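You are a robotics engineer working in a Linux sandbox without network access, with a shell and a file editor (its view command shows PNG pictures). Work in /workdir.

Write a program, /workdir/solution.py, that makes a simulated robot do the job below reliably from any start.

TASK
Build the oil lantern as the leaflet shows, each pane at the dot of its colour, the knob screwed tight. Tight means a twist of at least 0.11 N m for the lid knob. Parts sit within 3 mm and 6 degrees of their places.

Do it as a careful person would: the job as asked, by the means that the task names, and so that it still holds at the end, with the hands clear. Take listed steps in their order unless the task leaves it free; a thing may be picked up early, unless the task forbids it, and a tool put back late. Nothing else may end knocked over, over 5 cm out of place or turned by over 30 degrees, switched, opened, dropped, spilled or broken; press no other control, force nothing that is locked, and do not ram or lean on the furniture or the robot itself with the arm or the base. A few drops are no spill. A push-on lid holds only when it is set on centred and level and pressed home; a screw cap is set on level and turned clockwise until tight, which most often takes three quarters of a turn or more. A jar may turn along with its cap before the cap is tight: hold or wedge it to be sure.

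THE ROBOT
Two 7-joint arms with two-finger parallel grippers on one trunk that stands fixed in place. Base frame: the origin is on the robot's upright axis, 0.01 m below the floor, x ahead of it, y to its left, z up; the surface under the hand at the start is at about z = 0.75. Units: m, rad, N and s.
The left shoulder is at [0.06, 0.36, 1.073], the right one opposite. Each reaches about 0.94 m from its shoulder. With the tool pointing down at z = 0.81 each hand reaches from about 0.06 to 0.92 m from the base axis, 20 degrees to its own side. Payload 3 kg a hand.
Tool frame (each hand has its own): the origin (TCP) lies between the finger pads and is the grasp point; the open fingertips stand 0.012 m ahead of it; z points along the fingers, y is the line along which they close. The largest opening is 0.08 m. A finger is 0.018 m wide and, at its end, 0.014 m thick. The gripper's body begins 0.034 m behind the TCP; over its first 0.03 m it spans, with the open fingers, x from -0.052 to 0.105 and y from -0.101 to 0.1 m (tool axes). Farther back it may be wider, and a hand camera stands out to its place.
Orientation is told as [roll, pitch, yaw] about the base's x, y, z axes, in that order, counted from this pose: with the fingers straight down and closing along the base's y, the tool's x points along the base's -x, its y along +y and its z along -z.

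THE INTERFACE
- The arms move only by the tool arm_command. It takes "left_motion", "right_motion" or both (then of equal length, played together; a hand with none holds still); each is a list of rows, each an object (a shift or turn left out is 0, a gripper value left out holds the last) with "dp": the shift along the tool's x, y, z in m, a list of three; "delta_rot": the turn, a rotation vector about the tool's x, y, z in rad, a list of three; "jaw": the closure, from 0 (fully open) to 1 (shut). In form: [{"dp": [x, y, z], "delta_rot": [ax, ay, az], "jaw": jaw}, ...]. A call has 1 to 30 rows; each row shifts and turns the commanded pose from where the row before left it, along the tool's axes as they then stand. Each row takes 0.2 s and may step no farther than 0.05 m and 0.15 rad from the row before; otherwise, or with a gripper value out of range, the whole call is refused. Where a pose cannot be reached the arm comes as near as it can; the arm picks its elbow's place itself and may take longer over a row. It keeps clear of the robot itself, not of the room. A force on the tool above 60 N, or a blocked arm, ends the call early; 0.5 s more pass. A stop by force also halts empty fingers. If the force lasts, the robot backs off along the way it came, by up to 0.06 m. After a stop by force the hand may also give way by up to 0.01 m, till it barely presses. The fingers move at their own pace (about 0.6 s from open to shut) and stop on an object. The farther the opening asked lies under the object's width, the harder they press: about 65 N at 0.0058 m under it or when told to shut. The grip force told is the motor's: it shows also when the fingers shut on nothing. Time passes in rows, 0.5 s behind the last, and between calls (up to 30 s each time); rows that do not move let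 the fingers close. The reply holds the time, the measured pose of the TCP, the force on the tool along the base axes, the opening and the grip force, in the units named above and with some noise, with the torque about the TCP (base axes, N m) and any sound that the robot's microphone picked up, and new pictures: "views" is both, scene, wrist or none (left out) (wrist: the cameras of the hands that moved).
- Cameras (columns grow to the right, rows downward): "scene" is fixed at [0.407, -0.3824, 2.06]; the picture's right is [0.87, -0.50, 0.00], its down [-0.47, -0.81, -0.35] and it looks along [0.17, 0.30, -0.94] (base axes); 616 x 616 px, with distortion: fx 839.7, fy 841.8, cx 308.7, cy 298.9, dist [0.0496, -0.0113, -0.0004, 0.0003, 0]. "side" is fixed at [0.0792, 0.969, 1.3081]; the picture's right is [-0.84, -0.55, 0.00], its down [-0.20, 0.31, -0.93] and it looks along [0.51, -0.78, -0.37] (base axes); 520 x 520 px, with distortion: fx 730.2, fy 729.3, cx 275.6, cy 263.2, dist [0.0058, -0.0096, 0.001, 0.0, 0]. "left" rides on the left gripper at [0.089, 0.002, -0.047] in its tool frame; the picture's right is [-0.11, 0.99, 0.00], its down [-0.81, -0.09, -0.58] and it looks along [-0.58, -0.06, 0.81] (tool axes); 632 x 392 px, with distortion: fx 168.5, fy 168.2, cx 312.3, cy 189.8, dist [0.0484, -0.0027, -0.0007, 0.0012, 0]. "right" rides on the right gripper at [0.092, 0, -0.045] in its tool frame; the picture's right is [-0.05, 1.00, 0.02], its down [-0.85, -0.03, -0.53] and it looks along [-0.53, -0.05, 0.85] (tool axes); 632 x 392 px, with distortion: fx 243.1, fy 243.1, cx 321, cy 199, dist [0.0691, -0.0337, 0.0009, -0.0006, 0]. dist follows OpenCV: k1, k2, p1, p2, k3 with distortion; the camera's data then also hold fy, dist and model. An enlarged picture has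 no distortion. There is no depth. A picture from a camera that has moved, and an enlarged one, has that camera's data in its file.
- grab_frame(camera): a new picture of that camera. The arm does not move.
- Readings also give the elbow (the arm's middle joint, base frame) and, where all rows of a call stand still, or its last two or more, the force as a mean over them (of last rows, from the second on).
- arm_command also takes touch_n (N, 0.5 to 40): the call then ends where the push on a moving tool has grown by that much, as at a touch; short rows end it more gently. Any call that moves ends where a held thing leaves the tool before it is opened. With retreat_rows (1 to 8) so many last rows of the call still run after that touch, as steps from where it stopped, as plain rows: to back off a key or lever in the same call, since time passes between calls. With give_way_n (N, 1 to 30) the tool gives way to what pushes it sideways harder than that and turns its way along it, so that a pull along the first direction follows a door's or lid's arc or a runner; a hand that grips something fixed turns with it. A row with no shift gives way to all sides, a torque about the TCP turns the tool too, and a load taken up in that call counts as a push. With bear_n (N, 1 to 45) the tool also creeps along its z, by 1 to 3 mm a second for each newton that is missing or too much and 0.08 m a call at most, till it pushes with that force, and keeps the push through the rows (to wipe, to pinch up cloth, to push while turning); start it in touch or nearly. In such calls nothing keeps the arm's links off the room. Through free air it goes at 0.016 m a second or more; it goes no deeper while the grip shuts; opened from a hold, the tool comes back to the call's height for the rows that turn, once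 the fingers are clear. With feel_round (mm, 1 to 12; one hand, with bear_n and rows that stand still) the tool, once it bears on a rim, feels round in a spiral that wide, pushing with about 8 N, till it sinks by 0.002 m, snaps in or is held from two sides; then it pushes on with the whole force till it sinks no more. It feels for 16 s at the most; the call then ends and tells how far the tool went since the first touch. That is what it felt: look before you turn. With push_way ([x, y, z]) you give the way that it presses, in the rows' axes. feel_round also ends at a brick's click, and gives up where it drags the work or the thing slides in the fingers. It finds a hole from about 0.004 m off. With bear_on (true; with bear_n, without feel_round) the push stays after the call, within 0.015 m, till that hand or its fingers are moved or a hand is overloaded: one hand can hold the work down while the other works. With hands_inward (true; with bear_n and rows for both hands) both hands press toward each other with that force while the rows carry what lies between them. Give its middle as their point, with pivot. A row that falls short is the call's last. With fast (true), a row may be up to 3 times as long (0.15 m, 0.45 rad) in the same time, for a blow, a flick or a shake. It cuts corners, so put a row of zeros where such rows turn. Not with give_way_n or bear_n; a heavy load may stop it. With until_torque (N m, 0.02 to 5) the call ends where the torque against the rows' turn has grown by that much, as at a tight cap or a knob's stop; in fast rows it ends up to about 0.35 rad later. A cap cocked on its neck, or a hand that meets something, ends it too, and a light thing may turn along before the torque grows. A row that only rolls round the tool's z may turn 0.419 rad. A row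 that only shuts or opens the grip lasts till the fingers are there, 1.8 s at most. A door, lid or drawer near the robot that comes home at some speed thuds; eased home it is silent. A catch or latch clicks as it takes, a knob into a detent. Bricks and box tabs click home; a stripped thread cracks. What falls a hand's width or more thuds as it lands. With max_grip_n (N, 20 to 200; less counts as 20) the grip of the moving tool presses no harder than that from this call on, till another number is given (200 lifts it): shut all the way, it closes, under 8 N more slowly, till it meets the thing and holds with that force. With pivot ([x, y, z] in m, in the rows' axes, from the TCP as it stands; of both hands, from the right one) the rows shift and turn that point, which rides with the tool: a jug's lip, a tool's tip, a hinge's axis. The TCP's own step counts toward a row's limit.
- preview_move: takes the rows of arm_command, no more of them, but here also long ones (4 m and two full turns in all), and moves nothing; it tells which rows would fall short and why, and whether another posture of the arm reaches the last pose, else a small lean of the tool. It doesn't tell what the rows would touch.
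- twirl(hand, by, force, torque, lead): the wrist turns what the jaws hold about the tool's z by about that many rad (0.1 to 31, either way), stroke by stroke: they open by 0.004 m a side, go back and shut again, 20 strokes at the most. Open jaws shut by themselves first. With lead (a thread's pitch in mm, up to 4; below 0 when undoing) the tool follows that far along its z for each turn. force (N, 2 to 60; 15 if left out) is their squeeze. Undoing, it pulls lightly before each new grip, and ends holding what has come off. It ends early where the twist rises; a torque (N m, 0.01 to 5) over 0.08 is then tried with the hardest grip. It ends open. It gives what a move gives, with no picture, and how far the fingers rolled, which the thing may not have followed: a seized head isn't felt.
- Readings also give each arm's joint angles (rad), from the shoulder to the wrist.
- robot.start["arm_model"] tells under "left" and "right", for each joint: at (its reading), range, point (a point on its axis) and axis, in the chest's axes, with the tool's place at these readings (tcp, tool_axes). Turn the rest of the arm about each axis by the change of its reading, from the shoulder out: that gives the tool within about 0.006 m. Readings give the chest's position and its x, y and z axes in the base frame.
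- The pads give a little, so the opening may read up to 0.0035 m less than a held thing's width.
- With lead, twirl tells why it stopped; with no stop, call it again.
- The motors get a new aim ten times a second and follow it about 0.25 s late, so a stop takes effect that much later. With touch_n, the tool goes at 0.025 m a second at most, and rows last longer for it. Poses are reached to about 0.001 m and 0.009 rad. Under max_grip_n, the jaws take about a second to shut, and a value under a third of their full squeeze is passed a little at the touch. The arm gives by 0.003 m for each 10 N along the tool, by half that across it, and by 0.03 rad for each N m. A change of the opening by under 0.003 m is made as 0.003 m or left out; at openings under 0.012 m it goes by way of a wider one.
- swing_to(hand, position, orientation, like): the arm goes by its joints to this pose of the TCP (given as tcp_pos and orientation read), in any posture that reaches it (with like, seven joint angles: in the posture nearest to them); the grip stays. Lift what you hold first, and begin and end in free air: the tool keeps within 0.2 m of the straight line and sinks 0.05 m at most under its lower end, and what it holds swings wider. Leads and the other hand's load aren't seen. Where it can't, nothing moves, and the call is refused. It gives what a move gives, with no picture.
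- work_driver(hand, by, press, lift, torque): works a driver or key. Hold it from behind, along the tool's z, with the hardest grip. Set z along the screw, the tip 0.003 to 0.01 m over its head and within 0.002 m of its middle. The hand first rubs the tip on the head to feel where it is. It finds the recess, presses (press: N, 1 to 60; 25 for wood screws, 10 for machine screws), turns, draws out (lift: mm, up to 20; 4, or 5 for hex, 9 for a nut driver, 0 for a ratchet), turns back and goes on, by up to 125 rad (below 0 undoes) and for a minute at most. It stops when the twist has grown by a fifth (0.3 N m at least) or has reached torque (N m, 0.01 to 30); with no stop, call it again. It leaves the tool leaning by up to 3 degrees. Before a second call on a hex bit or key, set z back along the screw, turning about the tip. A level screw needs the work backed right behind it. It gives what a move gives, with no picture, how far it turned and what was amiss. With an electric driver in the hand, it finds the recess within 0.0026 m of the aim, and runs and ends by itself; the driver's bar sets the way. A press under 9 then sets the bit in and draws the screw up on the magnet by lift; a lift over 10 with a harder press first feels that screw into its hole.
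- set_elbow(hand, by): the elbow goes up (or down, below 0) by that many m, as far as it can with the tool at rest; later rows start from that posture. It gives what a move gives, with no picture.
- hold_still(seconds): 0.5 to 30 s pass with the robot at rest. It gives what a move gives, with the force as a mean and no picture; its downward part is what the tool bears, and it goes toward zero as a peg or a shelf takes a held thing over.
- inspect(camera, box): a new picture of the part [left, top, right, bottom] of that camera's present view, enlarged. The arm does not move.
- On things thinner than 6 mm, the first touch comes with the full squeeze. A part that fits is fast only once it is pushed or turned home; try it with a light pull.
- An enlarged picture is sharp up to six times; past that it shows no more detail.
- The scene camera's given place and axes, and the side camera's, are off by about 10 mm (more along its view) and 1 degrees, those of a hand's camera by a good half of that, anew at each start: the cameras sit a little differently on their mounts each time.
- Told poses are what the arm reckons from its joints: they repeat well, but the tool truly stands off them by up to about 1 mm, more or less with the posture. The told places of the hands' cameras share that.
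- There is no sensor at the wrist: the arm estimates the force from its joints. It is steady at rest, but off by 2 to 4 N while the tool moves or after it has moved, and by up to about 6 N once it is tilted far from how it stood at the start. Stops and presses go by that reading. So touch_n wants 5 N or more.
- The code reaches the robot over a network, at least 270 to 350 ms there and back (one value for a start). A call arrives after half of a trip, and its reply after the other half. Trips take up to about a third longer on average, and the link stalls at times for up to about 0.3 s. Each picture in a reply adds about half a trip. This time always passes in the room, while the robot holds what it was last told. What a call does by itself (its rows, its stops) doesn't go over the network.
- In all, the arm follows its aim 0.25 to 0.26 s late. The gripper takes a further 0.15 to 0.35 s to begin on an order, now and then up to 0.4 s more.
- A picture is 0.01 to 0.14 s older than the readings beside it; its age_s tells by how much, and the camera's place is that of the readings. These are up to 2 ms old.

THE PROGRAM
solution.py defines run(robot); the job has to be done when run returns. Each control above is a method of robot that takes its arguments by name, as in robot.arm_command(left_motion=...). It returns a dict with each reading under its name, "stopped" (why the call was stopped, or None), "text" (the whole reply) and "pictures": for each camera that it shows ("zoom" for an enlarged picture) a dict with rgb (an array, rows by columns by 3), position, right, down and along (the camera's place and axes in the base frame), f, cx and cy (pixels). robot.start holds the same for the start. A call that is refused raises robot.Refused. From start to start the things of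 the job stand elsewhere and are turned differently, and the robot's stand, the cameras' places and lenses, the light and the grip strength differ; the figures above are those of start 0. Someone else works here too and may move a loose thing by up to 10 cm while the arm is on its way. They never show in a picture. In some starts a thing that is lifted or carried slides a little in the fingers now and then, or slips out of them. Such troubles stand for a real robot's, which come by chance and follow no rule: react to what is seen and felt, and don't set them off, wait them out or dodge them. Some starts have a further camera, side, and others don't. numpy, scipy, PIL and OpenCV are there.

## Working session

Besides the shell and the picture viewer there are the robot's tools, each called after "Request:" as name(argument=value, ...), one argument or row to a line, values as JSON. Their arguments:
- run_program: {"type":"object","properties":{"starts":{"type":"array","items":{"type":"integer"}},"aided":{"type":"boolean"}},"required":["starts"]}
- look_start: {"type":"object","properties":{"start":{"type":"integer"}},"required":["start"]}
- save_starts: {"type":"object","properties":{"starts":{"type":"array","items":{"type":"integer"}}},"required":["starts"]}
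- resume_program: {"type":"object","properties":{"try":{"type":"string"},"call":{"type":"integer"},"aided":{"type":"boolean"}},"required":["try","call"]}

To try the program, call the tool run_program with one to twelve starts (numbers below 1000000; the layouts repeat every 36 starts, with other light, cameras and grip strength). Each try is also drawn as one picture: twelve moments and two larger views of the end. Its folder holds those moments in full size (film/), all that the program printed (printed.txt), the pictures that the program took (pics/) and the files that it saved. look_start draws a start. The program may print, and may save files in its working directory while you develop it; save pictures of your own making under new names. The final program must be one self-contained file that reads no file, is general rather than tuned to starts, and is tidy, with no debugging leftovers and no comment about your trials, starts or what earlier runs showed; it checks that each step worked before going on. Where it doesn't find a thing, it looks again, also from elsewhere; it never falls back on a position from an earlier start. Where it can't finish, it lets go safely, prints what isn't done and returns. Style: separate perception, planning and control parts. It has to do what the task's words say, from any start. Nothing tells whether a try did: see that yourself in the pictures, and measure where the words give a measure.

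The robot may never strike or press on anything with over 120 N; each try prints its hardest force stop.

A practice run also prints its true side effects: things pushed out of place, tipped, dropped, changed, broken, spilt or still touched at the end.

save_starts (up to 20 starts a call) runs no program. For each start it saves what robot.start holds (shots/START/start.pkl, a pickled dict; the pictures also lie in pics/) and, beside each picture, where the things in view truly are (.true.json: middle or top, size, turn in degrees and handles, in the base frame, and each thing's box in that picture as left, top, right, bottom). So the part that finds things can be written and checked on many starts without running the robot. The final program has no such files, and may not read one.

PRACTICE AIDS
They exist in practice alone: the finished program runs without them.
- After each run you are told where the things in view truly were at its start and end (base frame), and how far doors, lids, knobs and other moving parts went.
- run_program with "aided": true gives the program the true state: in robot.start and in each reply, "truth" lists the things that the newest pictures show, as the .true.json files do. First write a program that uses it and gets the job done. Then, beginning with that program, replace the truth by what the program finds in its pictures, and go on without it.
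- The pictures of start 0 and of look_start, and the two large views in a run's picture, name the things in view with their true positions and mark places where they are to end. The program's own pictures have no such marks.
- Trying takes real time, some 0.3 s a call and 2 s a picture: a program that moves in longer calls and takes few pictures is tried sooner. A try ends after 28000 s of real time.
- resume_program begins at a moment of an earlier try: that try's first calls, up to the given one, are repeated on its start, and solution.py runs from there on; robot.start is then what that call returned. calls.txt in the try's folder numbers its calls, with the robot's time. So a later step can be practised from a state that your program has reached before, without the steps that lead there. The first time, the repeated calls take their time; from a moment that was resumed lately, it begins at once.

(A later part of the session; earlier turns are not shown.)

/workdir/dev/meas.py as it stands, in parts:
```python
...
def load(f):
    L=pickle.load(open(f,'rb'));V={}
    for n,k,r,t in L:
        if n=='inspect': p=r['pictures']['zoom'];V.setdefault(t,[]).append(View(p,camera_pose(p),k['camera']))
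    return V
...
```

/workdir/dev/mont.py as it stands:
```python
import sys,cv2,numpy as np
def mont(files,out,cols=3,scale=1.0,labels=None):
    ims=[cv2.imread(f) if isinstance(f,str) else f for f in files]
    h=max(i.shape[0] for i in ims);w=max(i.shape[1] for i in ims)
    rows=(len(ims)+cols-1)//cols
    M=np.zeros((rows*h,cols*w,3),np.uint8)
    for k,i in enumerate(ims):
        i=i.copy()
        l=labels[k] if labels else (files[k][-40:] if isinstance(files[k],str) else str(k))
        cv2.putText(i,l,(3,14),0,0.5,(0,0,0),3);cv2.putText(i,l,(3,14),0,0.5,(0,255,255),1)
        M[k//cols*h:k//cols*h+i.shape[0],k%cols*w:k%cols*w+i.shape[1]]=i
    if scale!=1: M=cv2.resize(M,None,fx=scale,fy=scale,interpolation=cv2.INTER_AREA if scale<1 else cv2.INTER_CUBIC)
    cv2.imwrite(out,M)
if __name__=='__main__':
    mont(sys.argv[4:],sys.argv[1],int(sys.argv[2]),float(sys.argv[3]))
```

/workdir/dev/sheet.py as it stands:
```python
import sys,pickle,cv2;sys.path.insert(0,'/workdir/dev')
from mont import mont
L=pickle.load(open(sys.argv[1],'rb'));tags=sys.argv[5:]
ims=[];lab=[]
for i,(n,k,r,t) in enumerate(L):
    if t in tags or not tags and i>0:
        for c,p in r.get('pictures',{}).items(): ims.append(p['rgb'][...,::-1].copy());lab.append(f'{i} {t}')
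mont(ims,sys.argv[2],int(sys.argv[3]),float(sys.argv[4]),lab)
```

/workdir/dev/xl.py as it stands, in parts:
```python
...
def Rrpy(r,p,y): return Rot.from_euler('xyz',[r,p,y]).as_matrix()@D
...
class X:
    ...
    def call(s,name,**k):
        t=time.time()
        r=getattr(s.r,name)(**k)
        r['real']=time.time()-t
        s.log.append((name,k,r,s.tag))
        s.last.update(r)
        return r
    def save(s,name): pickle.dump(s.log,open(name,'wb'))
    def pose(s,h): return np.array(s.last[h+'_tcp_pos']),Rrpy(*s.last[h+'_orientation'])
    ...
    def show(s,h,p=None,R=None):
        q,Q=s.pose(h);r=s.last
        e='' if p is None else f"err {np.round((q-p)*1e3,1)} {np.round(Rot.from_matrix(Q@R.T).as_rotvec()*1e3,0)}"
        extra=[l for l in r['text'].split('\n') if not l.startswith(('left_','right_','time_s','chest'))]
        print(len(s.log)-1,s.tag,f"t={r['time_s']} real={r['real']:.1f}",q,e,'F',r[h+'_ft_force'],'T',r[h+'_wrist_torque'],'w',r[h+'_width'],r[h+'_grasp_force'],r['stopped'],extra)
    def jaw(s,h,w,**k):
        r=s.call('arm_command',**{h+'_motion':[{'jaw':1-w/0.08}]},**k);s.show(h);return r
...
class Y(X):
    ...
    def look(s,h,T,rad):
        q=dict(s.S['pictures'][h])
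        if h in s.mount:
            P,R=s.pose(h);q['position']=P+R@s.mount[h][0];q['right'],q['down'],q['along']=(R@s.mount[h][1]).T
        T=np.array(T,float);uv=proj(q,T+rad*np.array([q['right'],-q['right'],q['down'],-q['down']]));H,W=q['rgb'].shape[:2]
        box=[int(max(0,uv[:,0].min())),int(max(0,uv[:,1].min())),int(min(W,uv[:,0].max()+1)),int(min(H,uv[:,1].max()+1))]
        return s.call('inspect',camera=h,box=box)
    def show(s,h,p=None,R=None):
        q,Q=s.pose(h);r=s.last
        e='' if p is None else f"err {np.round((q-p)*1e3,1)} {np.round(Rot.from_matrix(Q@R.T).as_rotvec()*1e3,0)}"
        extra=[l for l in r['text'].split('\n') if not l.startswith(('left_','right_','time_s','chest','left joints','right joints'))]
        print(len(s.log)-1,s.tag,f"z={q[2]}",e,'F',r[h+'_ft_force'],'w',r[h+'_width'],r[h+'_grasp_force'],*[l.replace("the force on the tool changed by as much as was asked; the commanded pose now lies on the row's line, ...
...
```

```bash
cd /workdir && cat > solution.py <<'EOF'
import sys,os; sys.path.insert(0,'/workdir/dev')
from xl import *
def run(robot):
    robot.start.update(robot.hold_still(seconds=0.5))
    x=Y(robot)
    try: job(x)
    finally: x.save('x1.pkl');print(' '*3000)
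def job(x):
    BL=np.array([645.2,-78.0,755.8]);T=BL*1e-3+(0,0,.115);h='left'
    def pics(): x.look('side',T,0.04);x.look('left',T,0.04)
    x.show(h);pics()
    for i in range(3):
        for j in range(2):
            r=x.call('arm_command',left_motion=[{'delta_rot':[0,0,0.25]}]*6+[{}]*2,bear_n=5,until_torque=0.15);x.show(h);print(r['left_orientation'])
            pics()
            if r['stopped']: break
        if r['stopped']: break
        x.jaw(h,0.035)
        r=x.call('arm_command',left_motion=[{'delta_rot':[0,0,-0.375]}]*8);x.show(h)
        x.jaw(h,0)
    x.call('hold_still',seconds=1);x.show(h)
    for j in range(3):
        r=x.call('arm_command',left_motion=[{'delta_rot':[0,0,0.03]}]*3+[{}]*3);x.show(h);print(r['left_orientation'])
    pics()
EOF
```

```text
(no output)
```

Request:
resume_program(
  try="010_start4",
  call=287,
  aided=true,
)

```text
start 4: the program ran to its end; ended at 575 s after 15 calls; force stops 0; side effects: ol knob is still touched; picture: runs/011_start4/film.png
truly, at the start (base frame, m): grooved post middle [0.64, 0.15, 0.798], turned -158.0 degrees; grooved post middle [0.63, 0.102, 0.798], turned -31.0 degrees; grooved post middle [0.686, 0.141, 0.798], turned 62.0 degrees; grooved post middle [0.676, 0.093, 0.798], turned 169.0 degrees; grooved post middle [0.732, 0.132, 0.798], turned -171.0 degrees; grooved post middle [0.722, 0.084, 0.798], turned 84.0 degrees; red pane middle [0.623, -0.267, 0.783], turned -127.0 degrees; orange pane middle [0.569, -0.227, 0.783], turned -127.0 degrees; yellow pane middle [0.516, -0.187, 0.783], turned 53.0 degrees; green pane middle [0.542, -0.207, 0.783], turned -127.0 degrees; blue pane middle [0.596, -0.247, 0.783], turned -127.0 degrees; purple pane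 middle [0.65, -0.287, 0.783], turned 53.0 degrees; drip dish middle [0.801, 0.047, 0.746], turned -101.0 degrees; candle cup middle [0.685, 0.204, 0.75], turned 24.0 degrees; votive candle middle [0.8, -0.356, 0.755], turned 47.0 degrees; lantern crown middle [0.497, -0.344, 0.744], turned -115.0 degrees
truly, at the end (base frame, m): grooved post middle [0.641, -0.135, 0.795], turned 146.0 degrees; grooved post middle [0.698, -0.053, 0.795], turned 26.0 degrees; grooved post middle [0.593, -0.103, 0.795], turned 86.0 degrees; grooved post middle [0.65, -0.02, 0.795], turned -154.0 degrees; grooved post middle [0.598, -0.045, 0.795], turned 146.0 degrees; grooved post middle [0.693, -0.11, 0.795], turned 86.0 degrees; red pane middle [0.624, -0.033, 0.794], turned -154.0 degrees; orange pane middle [0.596, -0.074, 0.794], turned -94.0 degrees; yellow pane middle [0.617, -0.119, 0.794], turned -34.0 degrees; green pane middle [0.668, -0.122, 0.794], turned -154.0 degrees; lantern crown middle [0.646, -0.078, 0.84], turned -95.0 degrees; oil bowl middle [0.646, -0.078, 0.845], turned 95.0 degrees; pierced lid middle [0.647, -0.078, 0.866], turned -58.0 degrees; lid knob middle [0.647, -0.078, 0.886], turned 34.0 degrees; lantern base middle [0.645, -0.077, 0.747], turned -154.0 degrees; pane rack middle [0.583, -0.237, 0.751], turned -127.0 degrees
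```

```bash
cd /workdir && cat dev/pr.sh; bash dev/pr.sh; python3 dev/sheet.py runs/011_start4/x1.pkl view/a.png 4 0.6
```

```text
d=$(ls -d /workdir/runs/* | tail -1); echo $d; grep -v '^\.\.\.\.' $d/printed.txt | grep -v '^ *$'
/workdir/runs/011_start4
0  z=0.8949  F [-0.5, -0.1, 0.7] w 0.0221 36.4
3  z=0.8946  F [1.1, -0.7, 5.4] w 0.0221 35.9
[-0.002, -0.004, -1.503]
6  z=0.8945  F [-0.2, -0.6, 0.1] w 0.0221 35.8 stopped in row 5 (left hand): the torque grew by the amount asked; the commanded pose is now the measured one
[-0.002, -0.003, -2.361]
9  z=0.8945  F [-0.2, -0.8, -0.3] w 0.0221 35.8
10  z=0.8945  F [0.3, -1.6, -0.3] w 0.0221 36.1
[-0.002, -0.003, -2.454]
11  z=0.8945  F [-1.3, -0.8, 0.0] w 0.0221 35.4
[-0.002, -0.004, -2.539]
12  z=0.8945  F [-1.4, -0.4, 0.0] w 0.0221 35.5
[-0.002, -0.004, -2.635]
```

View /workdir/view/a.png

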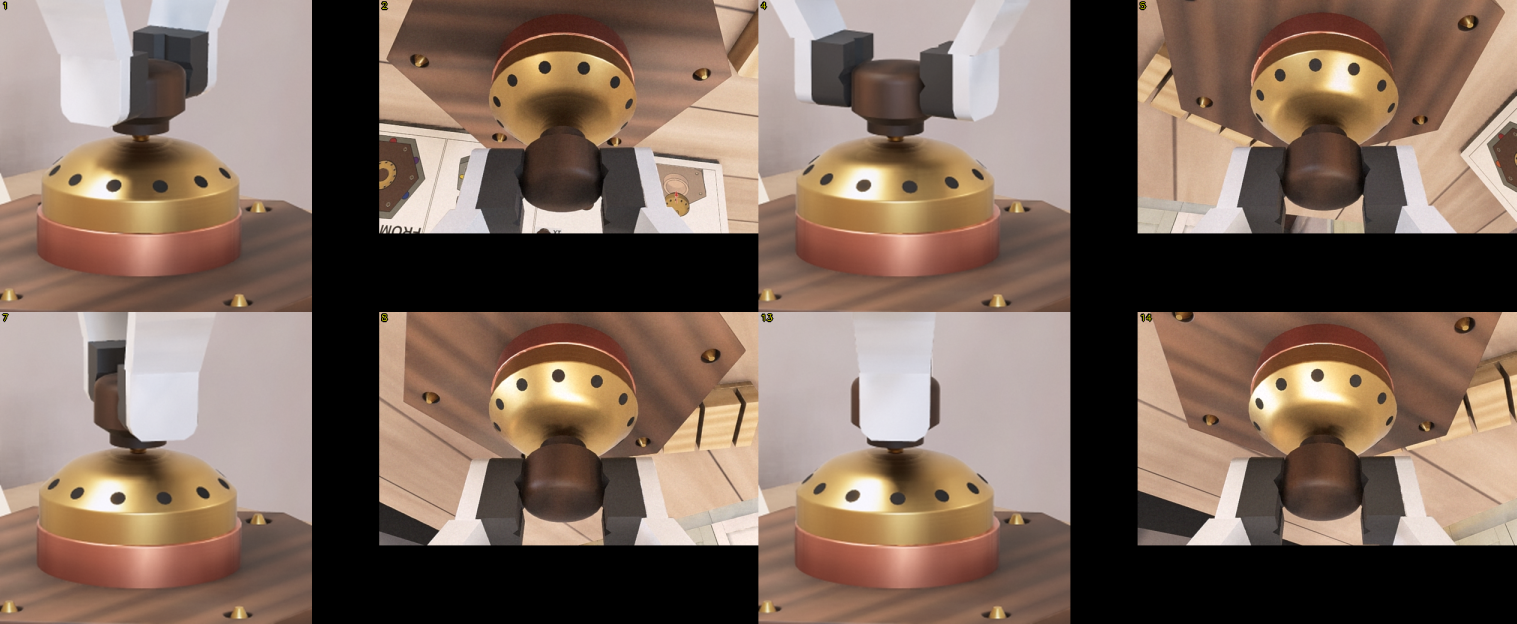

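```bash
cd /workdir && python3 -c "
import pickle
L=pickle.load(open('runs/011_start4/x1.pkl','rb'))
for n,k,r,t in L:
    print(n,r.get('time_s'),r.get('left_wrist_torque'),r.get('left_ft_force'),r.get('left_tcp_pos'),r.get('left_orientation'))
    for t in r.get('truth',[]):
        if any(s in t['name'] for s in('lid','bowl','crown','base')): print('    ',t)
print(L[6][2]['text'])
"
```

```text
start 559.0 [0.06, -0.04, 0.11] [-0.5, -0.1, 0.7] [0.6458, -0.078, 0.8949] [0.0, -0.002, 0.002]
     {'name': 'lantern crown', 'centre': [0.646, -0.078, 0.84], 'size': [0.142, 0.123, 0.01], 'yaw': -95.0, 'tilt': 0, 'foot_top_z': [0.835, 0.845]}
     {'name': 'oil bowl', 'centre': [0.646, -0.078, 0.845], 'size': [0.054, 0.053, 0.022], 'yaw': 95.0, 'tilt': 0, 'foot_top_z': [0.834, 0.856]}
inspect None None None None None
     {'name': 'lantern crown', 'centre': [0.646, -0.078, 0.84], 'size': [0.142, 0.123, 0.01], 'yaw': -95.0, 'tilt': 0, 'foot_top_z': [0.835, 0.845]}
     {'name': 'oil bowl', 'centre': [0.646, -0.078, 0.845], 'size': [0.054, 0.053, 0.022], 'yaw': 95.0, 'tilt': 0, 'foot_top_z': [0.834, 0.856]}
inspect None None None None None
     {'name': 'lantern crown', 'centre': [0.646, -0.078, 0.84], 'size': [0.142, 0.123, 0.01], 'yaw': -95.0, 'tilt': 0, 'foot_top_z': [0.835, 0.845]}
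     {'name': 'oil bowl', 'centre': [0.646, -0.078, 0.845], 'size': [0.054, 0.053, 0.022], 'yaw': 95.0, 'tilt': 0, 'foot_top_z': [0.834, 0.856]}
arm_command 562.6 [0.08, 0.2, -0.04] [1.1, -0.7, 5.4] [0.6463, -0.0778, 0.8946] [-0.002, -0.004, -1.503]
     {'name': 'lantern crown', 'centre': [0.646, -0.078, 0.84], 'size': [0.142, 0.123, 0.01], 'yaw': -95.0, 'tilt': 0, 'foot_top_z': [0.835, 0.845]}
     {'name': 'oil bowl', 'centre': [0.646, -0.078, 0.845], 'size': [0.054, 0.053, 0.022], 'yaw': 95.0, 'tilt': 0, 'foot_top_z': [0.834, 0.856]}
inspect None None None None None
     {'name': 'lantern crown', 'centre': [0.646, -0.078, 0.84], 'size': [0.142, 0.123, 0.01], 'yaw': -95.0, 'tilt': 0, 'foot_top_z': [0.835, 0.845]}
     {'name': 'oil bowl', 'centre': [0.646, -0.078, 0.845], 'size': [0.054, 0.053, 0.022], 'yaw': 95.0, 'tilt': 0, 'foot_top_z': [0.834, 0.856]}
inspect None None None None None
     {'name': 'lantern crown', 'centre': [0.646, -0.078, 0.84], 'size': [0.142, 0.123, 0.01], 'yaw': -95.0, 'tilt': 0, 'foot_top_z': [0.835, 0.845]}
     {'name': 'oil bowl', 'centre': [0.646, -0.078, 0.845], 'size': [0.054, 0.053, 0.022], 'yaw': 95.0, 'tilt': 0, 'foot_top_z': [0.834, 0.856]}
arm_command 565.6 [0.2, -0.09, -0.09] [-0.2, -0.6, 0.1] [0.6458, -0.0779, 0.8945] [-0.002, -0.003, -2.361]
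     {'name': 'lantern crown', 'centre': [0.646, -0.078, 0.84], 'size': [0.142, 0.123, 0.01], 'yaw': -95.0, 'tilt': 0, 'foot_top_z': [0.835, 0.845]}
     {'name': 'oil bowl', 'centre': [0.646, -0.078, 0.845], 'size': [0.054, 0.053, 0.022], 'yaw': 95.0, 'tilt': 0, 'foot_top_z': [0.834, 0.856]}
inspect None None None None None
     {'name': 'lantern crown', 'centre': [0.646, -0.078, 0.84], 'size': [0.142, 0.123, 0.01], 'yaw': -95.0, 'tilt': 0, 'foot_top_z': [0.835, 0.845]}
     {'name': 'oil bowl', 'centre': [0.646, -0.078, 0.845], 'size': [0.054, 0.053, 0.022], 'yaw': 95.0, 'tilt': 0, 'foot_top_z': [0.834, 0.856]}
inspect None None None None None
     {'name': 'lantern crown', 'centre': [0.646, -0.078, 0.84], 'size': [0.142, 0.123, 0.01], 'yaw': -95.0, 'tilt': 0, 'foot_top_z': [0.835, 0.845]}
     {'name': 'oil bowl', 'centre': [0.646, -0.078, 0.845], 'size': [0.054, 0.053, 0.022], 'yaw': 95.0, 'tilt': 0, 'foot_top_z': [0.834, 0.856]}
hold_still 568.2 [0.25, -0.12, -0.09] [-0.2, -0.8, -0.3] [0.6458, -0.078, 0.8945] [-0.002, -0.003, -2.363]
     {'name': 'lantern crown', 'centre': [0.646, -0.078, 0.84], 'size': [0.142, 0.123, 0.01], 'yaw': -95.0, 'tilt': 0, 'foot_top_z': [0.835, 0.845]}
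     {'name': 'oil bowl', 'centre': [0.646, -0.078, 0.845], 'size': [0.054, 0.053, 0.022], 'yaw': 95.0, 'tilt': 0, 'foot_top_z': [0.834, 0.856]}
arm_command 570.2 [0.34, 0.14, -0.07] [0.3, -1.6, -0.3] [0.6457, -0.0781, 0.8945] [-0.002, -0.003, -2.454]
     {'name': 'lantern crown', 'centre': [0.646, -0.078, 0.84], 'size': [0.142, 0.123, 0.01], 'yaw': -95.0, 'tilt': 0, 'foot_top_z': [0.835, 0.845]}
     {'name': 'oil bowl', 'centre': [0.646, -0.078, 0.845], 'size': [0.054, 0.053, 0.022], 'yaw': 95.0, 'tilt': 0, 'foot_top_z': [0.834, 0.856]}
arm_command 572.1 [0.17, -0.1, 0.27] [-1.3, -0.8, 0.0] [0.6456, -0.0782, 0.8945] [-0.002, -0.004, -2.539]
     {'name': 'lantern crown', 'centre': [0.646, -0.078, 0.84], 'size': [0.142, 0.123, 0.01], 'yaw': -95.0, 'tilt': 0, 'foot_top_z': [0.835, 0.845]}
     {'name': 'oil bowl', 'centre': [0.646, -0.078, 0.845], 'size': [0.054, 0.053, 0.022], 'yaw': 95.0, 'tilt': 0, 'foot_top_z': [0.834, 0.856]}
arm_command 574.1 [0.17, -0.24, 0.17] [-1.4, -0.4, 0.0] [0.6462, -0.0781, 0.8945] [-0.002, -0.004, -2.635]
     {'name': 'lantern crown', 'centre': [0.646, -0.078, 0.84], 'size': [0.142, 0.123, 0.01], 'yaw': -95.0, 'tilt': 0, 'foot_top_z': [0.835, 0.845]}
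     {'name': 'oil bowl', 'centre': [0.646, -0.078, 0.845], 'size': [0.054, 0.053, 0.022], 'yaw': 95.0, 'tilt': 0, 'foot_top_z': [0.834, 0.856]}
inspect None None None None None
     {'name': 'lantern crown', 'centre': [0.646, -0.078, 0.84], 'size': [0.142, 0.123, 0.01], 'yaw': -95.0, 'tilt': 0, 'foot_top_z': [0.835, 0.845]}
     {'name': 'oil bowl', 'centre': [0.646, -0.078, 0.845], 'size': [0.054, 0.053, 0.022], 'yaw': 95.0, 'tilt': 0, 'foot_top_z': [0.834, 0.856]}
inspect None None None None None
     {'name': 'lantern crown', 'centre': [0.646, -0.078, 0.84], 'size': [0.142, 0.123, 0.01], 'yaw': -95.0, 'tilt': 0, 'foot_top_z': [0.835, 0.845]}
     {'name': 'oil bowl', 'centre': [0.646, -0.078, 0.845], 'size': [0.054, 0.053, 0.022], 'yaw': 95.0, 'tilt': 0, 'foot_top_z': [0.834, 0.856]}
time_s: 565.6
left_tcp_pos: [0.6458, -0.0779, 0.8945]
left_orientation: [-0.002, -0.003, -2.361]
left_ft_force: [-0.2, -0.6, 0.1]
left_wrist_torque: [0.2, -0.09, -0.09]
left_width: 0.0221
left_grasp_force: 35.8
left_joint angles: [-1.913, -0.983, 2.278, 1.351, 0.768, 1.155, -2.082]
left_elbow: [0.2167, 0.105, 1.2041]
right_tcp_pos: [0.4007, -0.3995, 1.0007]
right_orientation: [0.002, 0.0, 0.002]
right_ft_force: [1.9, 0.2, 0.8]
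right_wrist_torque: [-0.06, 0.29, 0.05]
right_width: 0.0502
right_grasp_force: 0.0
right_joint angles: [0.208, -0.579, -0.34, 2.798, -0.232, 0.911, 0.063]
right_elbow: [-0.04, -0.409, 1.38]
left joints allow a turn about the tool's z of: [1.745, -4.189]
chest position: [-0.0, 0.0001, 1.073]
chest axes: [[1.0, 0.0, 0.0], [0.0, 1.0, 0.0], [0.0, 0.0, 1.0]]
stopped in row 5 (left hand): the torque grew by the amount asked; the commanded pose is now the measured one
```

```bash
cd /workdir && cat > solution.py <<'EOF'
import sys,os; sys.path.insert(0,'/workdir/dev')
from xl import *
def run(robot):
    robot.start.update(robot.hold_still(seconds=0.5))
    x=Y(robot)
    try: job(x)
    finally: x.save('x1.pkl');print(' '*3000)
def job(x):
    BL=np.array([645.2,-78.0,755.8]);T=BL*1e-3+(0,0,.115);h='left'
    def tell(r):
        extra=[l for l in r['text'].split('\n') if not l.startswith(('left_','right_','time_s','chest','left joints','right joints'))]
        print(r['left_tcp_pos'],'yaw',round(r['left_orientation'][2]*57.3),'F',r['left_ft_force'][2],'T',r['left_wrist_torque'][2],[(t['name'],t['yaw'],t['tilt'],t['foot_top_z'][1]) for t in r['truth'] if any(s in t['name'] for s in('lid','bowl'))],len(r['truth']),extra)
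    def turn(a,n,**k):
        r=x.call('arm_command',left_motion=[{'delta_rot':[0,0,a/n]}]*n+[{}]*2,views='wrist',**k);tell(r);return r
    r=turn(0,1);print(r['truth'])
    for i in range(8): turn(0.4,2,bear_n=5)
    x.look('side',T,0.03)
    x.jaw(h,0.035);turn(-3.2,8);x.jaw(h,0)
    turn(0,5,bear_n=20)
    for i in range(8): turn(0.4,4,bear_n=20)
    x.look('side',T,0.03)
EOF
```

```text
(no output)
```

Request:
resume_program(
  try="010_start4",
  call=287,
  aided=true,
)

```text
start 4: the program ran to its end; ended at 601 s after 24 calls; force stops 0; side effects: ol knob is still touched; picture: runs/012_start4/film.png
truly, at the start (base frame, m): grooved post middle [0.64, 0.15, 0.798], turned -158.0 degrees; grooved post middle [0.63, 0.102, 0.798], turned -31.0 degrees; grooved post middle [0.686, 0.141, 0.798], turned 62.0 degrees; grooved post middle [0.676, 0.093, 0.798], turned 169.0 degrees; grooved post middle [0.732, 0.132, 0.798], turned -171.0 degrees; grooved post middle [0.722, 0.084, 0.798], turned 84.0 degrees; red pane middle [0.623, -0.267, 0.783], turned -127.0 degrees; orange pane middle [0.569, -0.227, 0.783], turned -127.0 degrees; yellow pane middle [0.516, -0.187, 0.783], turned 53.0 degrees; green pane middle [0.542, -0.207, 0.783], turned -127.0 degrees; blue pane middle [0.596, -0.247, 0.783], turned -127.0 degrees; purple pane middle [0.65, -0.287, 0.783], turned 53.0 degrees; drip dish middle [0.801, 0.047, 0.746], turned -101.0 degrees; candle cup middle [0.685, 0.204, 0.75], turned 24.0 degrees; votive candle middle [0.8, -0.356, 0.755], turned 47.0 degrees; lantern crown middle [0.497, -0.344, 0.744], turned -115.0 degrees
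truly, at the end (base frame, m): grooved post middle [0.642, -0.136, 0.795], turned 146.0 degrees; grooved post middle [0.698, -0.053, 0.795], turned 26.0 degrees; grooved post middle [0.593, -0.103, 0.795], turned 86.0 degrees; grooved post middle [0.65, -0.02, 0.795], turned -154.0 degrees; grooved post middle [0.598, -0.045, 0.795], turned 146.0 degrees; grooved post middle [0.694, -0.111, 0.795], turned 86.0 degrees; red pane middle [0.624, -0.033, 0.794], turned -154.0 degrees; orange pane middle [0.596, -0.075, 0.794], turned -94.0 degrees; yellow pane middle [0.617, -0.119, 0.794], turned -34.0 degrees; green pane middle [0.668, -0.122, 0.794], turned -154.0 degrees; blue pane middle [0.695, -0.081, 0.794], turned -94.0 degrees; purple pane middle [0.674, -0.036, 0.794], turned -34.0 degrees; lantern crown middle [0.646, -0.078, 0.84], turned -95.0 degrees; oil bowl middle [0.647, -0.078, 0.845], turned 94.0 degrees; pierced lid middle [0.648, -0.079, 0.866], turned -53.0 degrees; lid knob middle [0.648, -0.079, 0.886], turned 179.0 degrees
```

```bash
cd /workdir && bash dev/pr.sh | cut -c1-2500; python3 dev/sheet.py $(ls -d runs/* | tail -1)/x1.pkl view/a.png 4 0.6
```

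```text
/workdir/runs/012_start4
[0.6458, -0.078, 0.8949] yaw 0 F 0.7 T 0.12 [('oil bowl', 95.0, 0, 0.856), ('pierced lid', -47.0, 0, 0.883), ('lid knob', -175.0, 0, 0.896)] 16 []
[{'name': 'grooved post', 'centre': [0.641, -0.135, 0.795], 'size': [0.018, 0.018, 0.105], 'yaw': 146.0, 'tilt': 0, 'foot_top_z': [0.742, 0.847]}, {'name': 'grooved post', 'centre': [0.698, -0.053, 0.795], 'size': [0.018, 0.018, 0.105], 'yaw': 26.0, 'tilt': 0, 'foot_top_z': [0.742, 0.847]}, {'name': 'grooved post', 'centre': [0.593, -0.103, 0.795], 'size': [0.018, 0.018, 0.105], 'yaw': 86.0, 'tilt': 0, 'foot_top_z': [0.742, 0.847]}, {'name': 'grooved post', 'centre': [0.65, -0.02, 0.795], 'size': [0.018, 0.018, 0.105], 'yaw': -154.0, 'tilt': 0, 'foot_top_z': [0.742, 0.847]}, {'name': 'grooved post', 'centre': [0.598, -0.045, 0.795], 'size': [0.018, 0.018, 0.105], 'yaw': 146.0, 'tilt': 0, 'foot_top_z': [0.742, 0.847]}, {'name': 'grooved post', 'centre': [0.693, -0.11, 0.795], 'size': [0.018, 0.018, 0.105], 'yaw': 86.0, 'tilt': 0, 'foot_top_z': [0.742, 0.847]}, {'name': 'red pane', 'centre': [0.624, -0.033, 0.794], 'size': [0.049, 0.003, 0.077], 'yaw': -154.0, 'tilt': 0, 'foot_top_z': [0.755, 0.832]}, {'name': 'orange pane', 'centre': [0.596, -0.074, 0.794], 'size': [0.049, 0.003, 0.077], 'yaw': -94.0, 'tilt': 0, 'foot_top_z': [0.755, 0.832]}, {'name': 'yellow pane', 'centre': [0.617, -0.119, 0.794], 'size': [0.049, 0.003, 0.077], 'yaw': -34.0, 'tilt': 0, 'foot_top_z': [0.755, 0.832]}, {'name': 'green pane', 'centre': [0.668, -0.122, 0.794], 'size': [0.049, 0.003, 0.077], 'yaw': -154.0, 'tilt': 0, 'foot_top_z': [0.755, 0.832]}, {'name': 'purple pane', 'centre': [0.674, -0.036, 0.794], 'size': [0.049, 0.003, 0.077], 'yaw': -34.0, 'tilt': 0, 'foot_top_z': [0.755, 0.832]}, {'name': 'lantern crown',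 'centre': [0.646, -0.078, 0.84], 'size': [0.142, 0.123, 0.01], 'yaw': -95.0, 'tilt': 0, 'foot_top_z': [0.835, 0.845]}, {'name': 'oil bowl', 'centre': [0.646, -0.078, 0.845], 'size': [0.054, 0.053, 0.022], 'yaw': 95.0, 'tilt': 0, 'foot_top_z': [0.834, 0.856]}, {'name': 'pierced lid', 'centre': [0.646, -0.078, 0.866], 'size': [0.052, 0.052, 0.033], 'yaw': -47.0, 'tilt': 0, 'foot_top_z': [0.85, 0.883]}, {'name': 'lid knob', 'centre': [0.646, -0.078, 0.887], 'size': [0.023, 0.023, 0.018], 'yaw': -175.0, 'tilt': 0, 'foot_top_z': [0.878, 0.896]}, {'name': 'lantern base', 'centre': [0.645, -0.077, 0.747], 'size': [0.168, 0.146, 0.017], 'yaw': -154.0, 'tilt': 0, 'foot_top_z': [0.739, 0.755]}]
[0.646, -0.0779, 0.8947] yaw -23 F 4.0 T 0.14 [('oil bowl', 95.0, 0, 0.856), ('pierced lid', -49.0, 0, 0.882), ('lid knob', 162.0, 0, 0.896)] 16 []
[0.6462, -0.078, 0.8947] yaw -46 F 3.3 T -0.03 [('oil bowl', 95.0, 0, 0.856), ('pierced lid', -49.0, 0, 0.882), ('lid knob', 140.0, 0, 0.896)] 16 []
[0.6459, -0.0781, 0.8946] yaw -69 F 5.4 T 0.1 [('oil bowl', 95.0, 0, 0.856), ('pierced lid', -49.0, 0, 0.882), ('lid knob', 117.0, 0, 0.895)] 16 []
[0.646, -0.078, 0.8946] yaw -92 F 5.8 T 0.07 [('oil bowl', 95.0, 0, 0.856), ('pierced lid', -50.0, 0, 0.882), ('lid knob', 94.0, 0, 0.895)] 16 []
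[0.6461, -0.0782, 0.8945] yaw -115 F 3.5 T -0.03 [('oil bowl', 95.0, 0, 0.856), ('pierced lid', -50.0, 0, 0.882), ('lid knob', 71.0, 0, 0.895)] 16 []
[0.6463, -0.0782, 0.8944] yaw -138 F 4.5 T 0.12 [('oil bowl', 95.0, 0, 0.856), ('pierced lid', -51.0, 0, 0.882), ('lid knob', 48.0, 0, 0.895)] 16 []
[0.6463, -0.0785, 0.8944] yaw -161 F 4.2 T -0.09 [('oil bowl', 95.0, 0, 0.856), ('pierced lid', -52.0, 0, 0.882), ('lid knob', 25.0, 0, 0.895)] 16 []
[0.6461, -0.0782, 0.8942] yaw 177 F 5.9 T 0.17 [('oil bowl', 95.0, 0, 0.856), ('pierced lid', -53.0, 0, 0.882), ('lid knob', 2.0, 0, 0.895)] 16 []
11  z=0.8942  F [-0.3, -0.1, -0.9] w 0.0353 0.1
[0.6456, -0.0774, 0.8902] yaw 0 F -2.0 T 0.06 [('oil bowl', 95.0, 0, 0.856), ('pierced lid', -52.0, 0, 0.882), ('lid knob', 2.0, 0, 0.895)] 16 []
13  z=0.8903  F [0.8, -0.2, -1.9] w 0.0226 35.7
[0.6462, -0.0779, 0.8903] yaw 0 F 18.8 T 0.14 [('oil bowl', 95.0, 0, 0.856), ('pierced lid', -52.0, 0, 0.882), ('lid knob', 2.0, 0, 0.895)] 16 []
[0.6466, -0.0781, 0.8902] yaw -23 F 18.8 T 0.22 [('oil bowl', 95.0, 0, 0.856), ('pierced lid', -53.0, 0, 0.882), ('lid knob', -21.0, 0, 0.895)] 16 []
[0.647, -0.0779, 0.8901] yaw -46 F 20.3 T 0.04 [('oil bowl', 94.0, 0, 0.856), ('pierced lid', -53.0, 0, 0.882), ('lid knob', -43.0, 0, 0.895)] 16 []
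[0.6471, -0.0779, 0.8901] yaw -69 F 21.3 T 0.04 [('oil bowl', 94.0, 0, 0.856), ('pierced lid', -53.0, 0, 0.882), ('lid knob', -66.0, 0, 0.895)] 16 []
[0.6474, -0.078, 0.89] yaw -91 F 20.1 T 0.1 [('oil bowl', 94.0, 0, 0.856), ('pierced lid', -53.0, 0, 0.882), ('lid knob', -89.0, 0, 0.895)] 16 []
[0.6475, -0.0781, 0.8899] yaw -114 F 20.3 T 0.03 [('oil bowl', 94.0, 0, 0.856), ('pierced lid', -53.0, 0, 0.882), ('lid knob', -112.0, 0, 0.895)] 16 []
[0.6479, -0.078, 0.8898] yaw -137 F 19.8 T 0.1 [('oil bowl', 94.0, 0, 0.856), ('pierced lid', -53.0, 0, 0.882), ('lid knob', -135.0, 0, 0.895)] 16 []
[0.648, -0.0783, 0.8897] yaw -160 F 20.0 T 0.11 [('oil bowl', 94.0, 0, 0.856), ('pierced lid', -53.0, 0, 0.882), ('lid knob', -158.0, 0, 0.895)] 16 []
[0.6481, -0.0787, 0.8896] yaw 177 F 20.7 T 0.06 [('oil bowl', 94.0, 0, 0.856), ('pierced lid', -53.0, 0, 0.882), ('lid knob', 179.0, 0, 0.895)] 16 []
```

```bash
cd /workdir && tail -2 runs/012_start4/calls.txt; python3 - <<'EOF'
s=open('solution.py').read()
i=s.index("    r=turn(0,1)")
s=s[:i]+'''    for j in range(4):
        x.call('arm_command',left_motion=[{'dp':[0,0,-0.006]},{}]);x.show(h)
        x.jaw(h,0.035);turn(-3.2,8)
        z=x.pose(h)[0]
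        x.go(h,[0.6464,-0.078,0.892],Rrpy(0,0,0));x.jaw(h,0)
        turn(0,5,bear_n=20)
        for i in range(4): turn(0.8,4,bear_n=20)
        x.look('side',T,0.03)
'''
open('solution.py','w').write(s)
EOF
```

```text
310 600.1 s arm_command
311 600.5 s inspect
```

Request:
resume_program(
  try="012_start4",
  call=311,
  aided=true,
)

```text
start 4: the program ran to its end; ended at 681 s after 45 calls; force stops 0; side effects: ol knob is still touched; picture: runs/013_start4/film.png
truly, at the start (base frame, m): grooved post middle [0.64, 0.15, 0.798], turned -158.0 degrees; grooved post middle [0.63, 0.102, 0.798], turned -31.0 degrees; grooved post middle [0.686, 0.141, 0.798], turned 62.0 degrees; grooved post middle [0.676, 0.093, 0.798], turned 169.0 degrees; grooved post middle [0.732, 0.132, 0.798], turned -171.0 degrees; grooved post middle [0.722, 0.084, 0.798], turned 84.0 degrees; red pane middle [0.623, -0.267, 0.783], turned -127.0 degrees; orange pane middle [0.569, -0.227, 0.783], turned -127.0 degrees; yellow pane middle [0.516, -0.187, 0.783], turned 53.0 degrees; green pane middle [0.542, -0.207, 0.783], turned -127.0 degrees; blue pane middle [0.596, -0.247, 0.783], turned -127.0 degrees; purple pane middle [0.65, -0.287, 0.783], turned 53.0 degrees; drip dish middle [0.801, 0.047, 0.746], turned -101.0 degrees; candle cup middle [0.685, 0.204, 0.75], turned 24.0 degrees; votive candle middle [0.8, -0.356, 0.755], turned 47.0 degrees; lantern crown middle [0.497, -0.344, 0.744], turned -115.0 degrees
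truly, at the end (base frame, m): grooved post middle [0.642, -0.136, 0.795], turned 146.0 degrees; grooved post middle [0.698, -0.053, 0.795], turned 26.0 degrees; grooved post middle [0.594, -0.103, 0.795], turned 86.0 degrees; grooved post middle [0.65, -0.02, 0.795], turned -154.0 degrees; grooved post middle [0.598, -0.046, 0.795], turned 146.0 degrees; grooved post middle [0.694, -0.111, 0.795], turned 86.0 degrees; red pane middle [0.624, -0.033, 0.794], turned -154.0 degrees; orange pane middle [0.596, -0.075, 0.794], turned -94.0 degrees; yellow pane middle [0.618, -0.12, 0.794], turned -34.0 degrees; green pane middle [0.668, -0.123, 0.794], turned -154.0 degrees; blue pane middle [0.696, -0.082, 0.794], turned -94.0 degrees; purple pane middle [0.675, -0.037, 0.794], turned -34.0 degrees; lantern crown middle [0.646, -0.079, 0.84], turned -94.0 degrees; oil bowl middle [0.647, -0.079, 0.845], turned 95.0 degrees; pierced lid middle [0.648, -0.079, 0.866], turned -48.0 degrees; lid knob middle [0.648, -0.079, 0.884], turned 173.0 degrees
```

```bash
cd /workdir && bash dev/pr.sh | cut -c1-300; python3 dev/sheet.py $(ls -d runs/* | tail -1)/x1.pkl view/a.png 4 0.6
```

```text
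/workdir/runs/013_start4
1  z=0.8896  F [2.3, -0.4, 8.9] w 0.0226 35.9
2  z=0.8896  F [0.4, -0.4, -1.3] w 0.0355 0.0
[0.6451, -0.078, 0.8832] yaw 0 F -1.5 T 0.15 [('oil bowl', 95.0, 0, 0.856), ('pierced lid', -46.0, 0, 0.882), ('lid knob', -174.0, 0, 0.895)] 16 []
4  z=0.8926 err [0.4 0.3 0.6] [ 0.  0. -5.] F [0.6, -1.1, -2.3] w 0.0355 0.0
5  z=0.8923  F [0.6, -1.1, -2.3] w 0.0223 35.3
[0.6475, -0.0779, 0.8924] yaw 0 F 21.0 T 0.23 [('oil bowl', 95.0, 0, 0.856), ('pierced lid', -46.0, 0, 0.882), ('lid knob', -174.0, 0, 0.895)] 16 []
[0.6483, -0.0782, 0.8921] yaw -46 F 21.0 T -0.06 [('oil bowl', 95.0, 0, 0.856), ('pierced lid', -46.0, 0, 0.882), ('lid knob', 141.0, 0, 0.895)] 16 []
[0.6484, -0.0781, 0.892] yaw -92 F 19.0 T 0.16 [('oil bowl', 95.0, 0, 0.856), ('pierced lid', -46.0, 0, 0.882), ('lid knob', 95.0, 0, 0.895)] 16 []
[0.6484, -0.0782, 0.8918] yaw -138 F 20.3 T 0.06 [('oil bowl', 95.0, 0, 0.856), ('pierced lid', -46.0, 0, 0.882), ('lid knob', 49.0, 0, 0.895)] 16 []
[0.6486, -0.0782, 0.8917] yaw 176 F 21.1 T 0.01 [('oil bowl', 95.0, 0, 0.856), ('pierced lid', -46.0, 0, 0.882), ('lid knob', 3.0, 0, 0.894)] 16 []
12  z=0.8917  F [1.0, -0.5, 8.4] w 0.0223 35.4
13  z=0.8916  F [-0.5, 0.5, -0.6] w 0.0353 0.1
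[0.647, -0.0773, 0.8857] yaw 0 F 0.0 T 0.11 [('oil bowl', 95.0, 0, 0.856), ('pierced lid', -46.0, 0, 0.882), ('lid knob', 3.0, 0, 0.895)] 16 []
15  z=0.892 err [-0.2 -0.3  0. ] [-2. -2. -3.] F [0.8, -1.4, -0.2] w 0.0353 0.0
16  z=0.8925  F [0.2, -1.4, -0.3] w 0.0226 36.1
[0.6468, -0.0787, 0.8923] yaw 0 F 19.3 T -0.05 [('oil bowl', 95.0, 0, 0.856), ('pierced lid', -46.0, 0, 0.883), ('lid knob', 3.0, 0, 0.895)] 16 []
[0.6476, -0.078, 0.8924] yaw -46 F 19.5 T 0.05 [('oil bowl', 95.0, 0, 0.856), ('pierced lid', -46.0, 0, 0.883), ('lid knob', -43.0, 0, 0.894)] 16 []
[0.6486, -0.0773, 0.8923] yaw -92 F 19.6 T 0.07 [('oil bowl', 95.0, 0, 0.856), ('pierced lid', -46.0, 0, 0.883), ('lid knob', -88.0, 0, 0.894)] 16 []
[0.6495, -0.0776, 0.892] yaw -137 F 20.4 T 0.1 [('oil bowl', 95.0, 0, 0.856), ('pierced lid', -46.0, 0, 0.882), ('lid knob', -134.0, 0, 0.894)] 16 []
[0.6492, -0.079, 0.8919] yaw 177 F 21.5 T -0.05 [('oil bowl', 95.0, 0, 0.856), ('pierced lid', -46.0, 0, 0.882), ('lid knob', 180.0, 0, 0.894)] 16 []
23  z=0.8917  F [2.9, 0.6, 11.0] w 0.0223 36.8
24  z=0.8917  F [0.8, 0.6, -0.1] w 0.0355 0.2
[0.6458, -0.0783, 0.8852] yaw 0 F 0.7 T 0.05 [('oil bowl', 95.0, 0, 0.856), ('pierced lid', -46.0, 0, 0.882), ('lid knob', 180.0, 0, 0.894)] 16 []
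26  z=0.8918 err [ 0.6 -0.4 -0.2] [ 3.  2. -0.] F [0.0, 0.6, -0.7] w 0.0355 0.2
27  z=0.8923  F [-0.1, 0.1, -0.4] w 0.0226 35.9
[0.6474, -0.0786, 0.8922] yaw 0 F 18.9 T 0.01 [('oil bowl', 95.0, 0, 0.856), ('pierced lid', -46.0, 0, 0.882), ('lid knob', 180.0, 0, 0.894)] 16 []
[0.6474, -0.0798, 0.8924] yaw -46 F 19.9 T 0.04 [('oil bowl', 95.0, 0, 0.856), ('pierced lid', -46.0, 0, 0.883), ('lid knob', 134.0, 0, 0.894)] 16 []
[0.6473, -0.0798, 0.8922] yaw -92 F 20.4 T -0.13 [('oil bowl', 95.0, 0, 0.856), ('pierced lid', -47.0, 0, 0.882), ('lid knob', 88.0, 0, 0.894)] 16 []
[0.6471, -0.0795, 0.8921] yaw -137 F 19.3 T 0.06 [('oil bowl', 95.0, 0, 0.856), ('pierced lid', -47.0, 0, 0.883), ('lid knob', 42.0, 0, 0.894)] 16 []
[0.6478, -0.0786, 0.8921] yaw 177 F 19.5 T 0.08 [('oil bowl', 95.0, 0, 0.857), ('pierced lid', -47.0, 0, 0.883), ('lid knob', -4.0, 0, 0.894)] 16 []
34  z=0.8919  F [-2.6, -1.7, 9.8] w 0.0226 36.0
35  z=0.8918  F [-0.1, -2.2, -1.4] w 0.0355 0.0
[0.6467, -0.0781, 0.886] yaw 0 F 1.3 T -0.13 [('oil bowl', 95.0, 0, 0.856), ('pierced lid', -47.0, 0, 0.882), ('lid knob', -4.0, 0, 0.894)] 16 []
37  z=0.892 err [ 0.  -0.3  0. ] [-0. -5. -1.] F [-0.8, -0.9, 0.1] w 0.0355 0.0
38  z=0.8919  F [-0.9, -0.8, 0.4] w 0.0223 36.4
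[0.6469, -0.0781, 0.8918] yaw 0 F 20.2 T -0.04 [('oil bowl', 95.0, 0, 0.856), ('pierced lid', -47.0, 0, 0.882), ('lid knob', -4.0, 0, 0.894)] 16 []
[0.6476, -0.0777, 0.892] yaw -46 F 19.0 T 0.12 [('oil bowl', 95.0, 0, 0.856), ('pierced lid', -48.0, 0, 0.883), ('lid knob', -49.0, 0, 0.894)] 16 []
[0.6483, -0.0774, 0.8914] yaw -92 F 21.1 T 0.08 [('oil bowl', 95.0, 0, 0.856), ('pierced lid', -48.0, 0, 0.882), ('lid knob', -95.0, 0, 0.894)] 16 []
[0.6489, -0.078, 0.8915] yaw -137 F 20.9 T 0.13 [('oil bowl', 95.0, 0, 0.856), ('pierced lid', -48.0, 0, 0.882), ('lid knob', -141.0, 0, 0.893)] 16 []
[0.6491, -0.079, 0.8912] yaw 177 F 18.6 T 0.06 [('oil bowl', 95.0, 0, 0.856), ('pierced lid', -48.0, 0, 0.882), ('lid knob', 173.0, 0, 0.893)] 16 []
```

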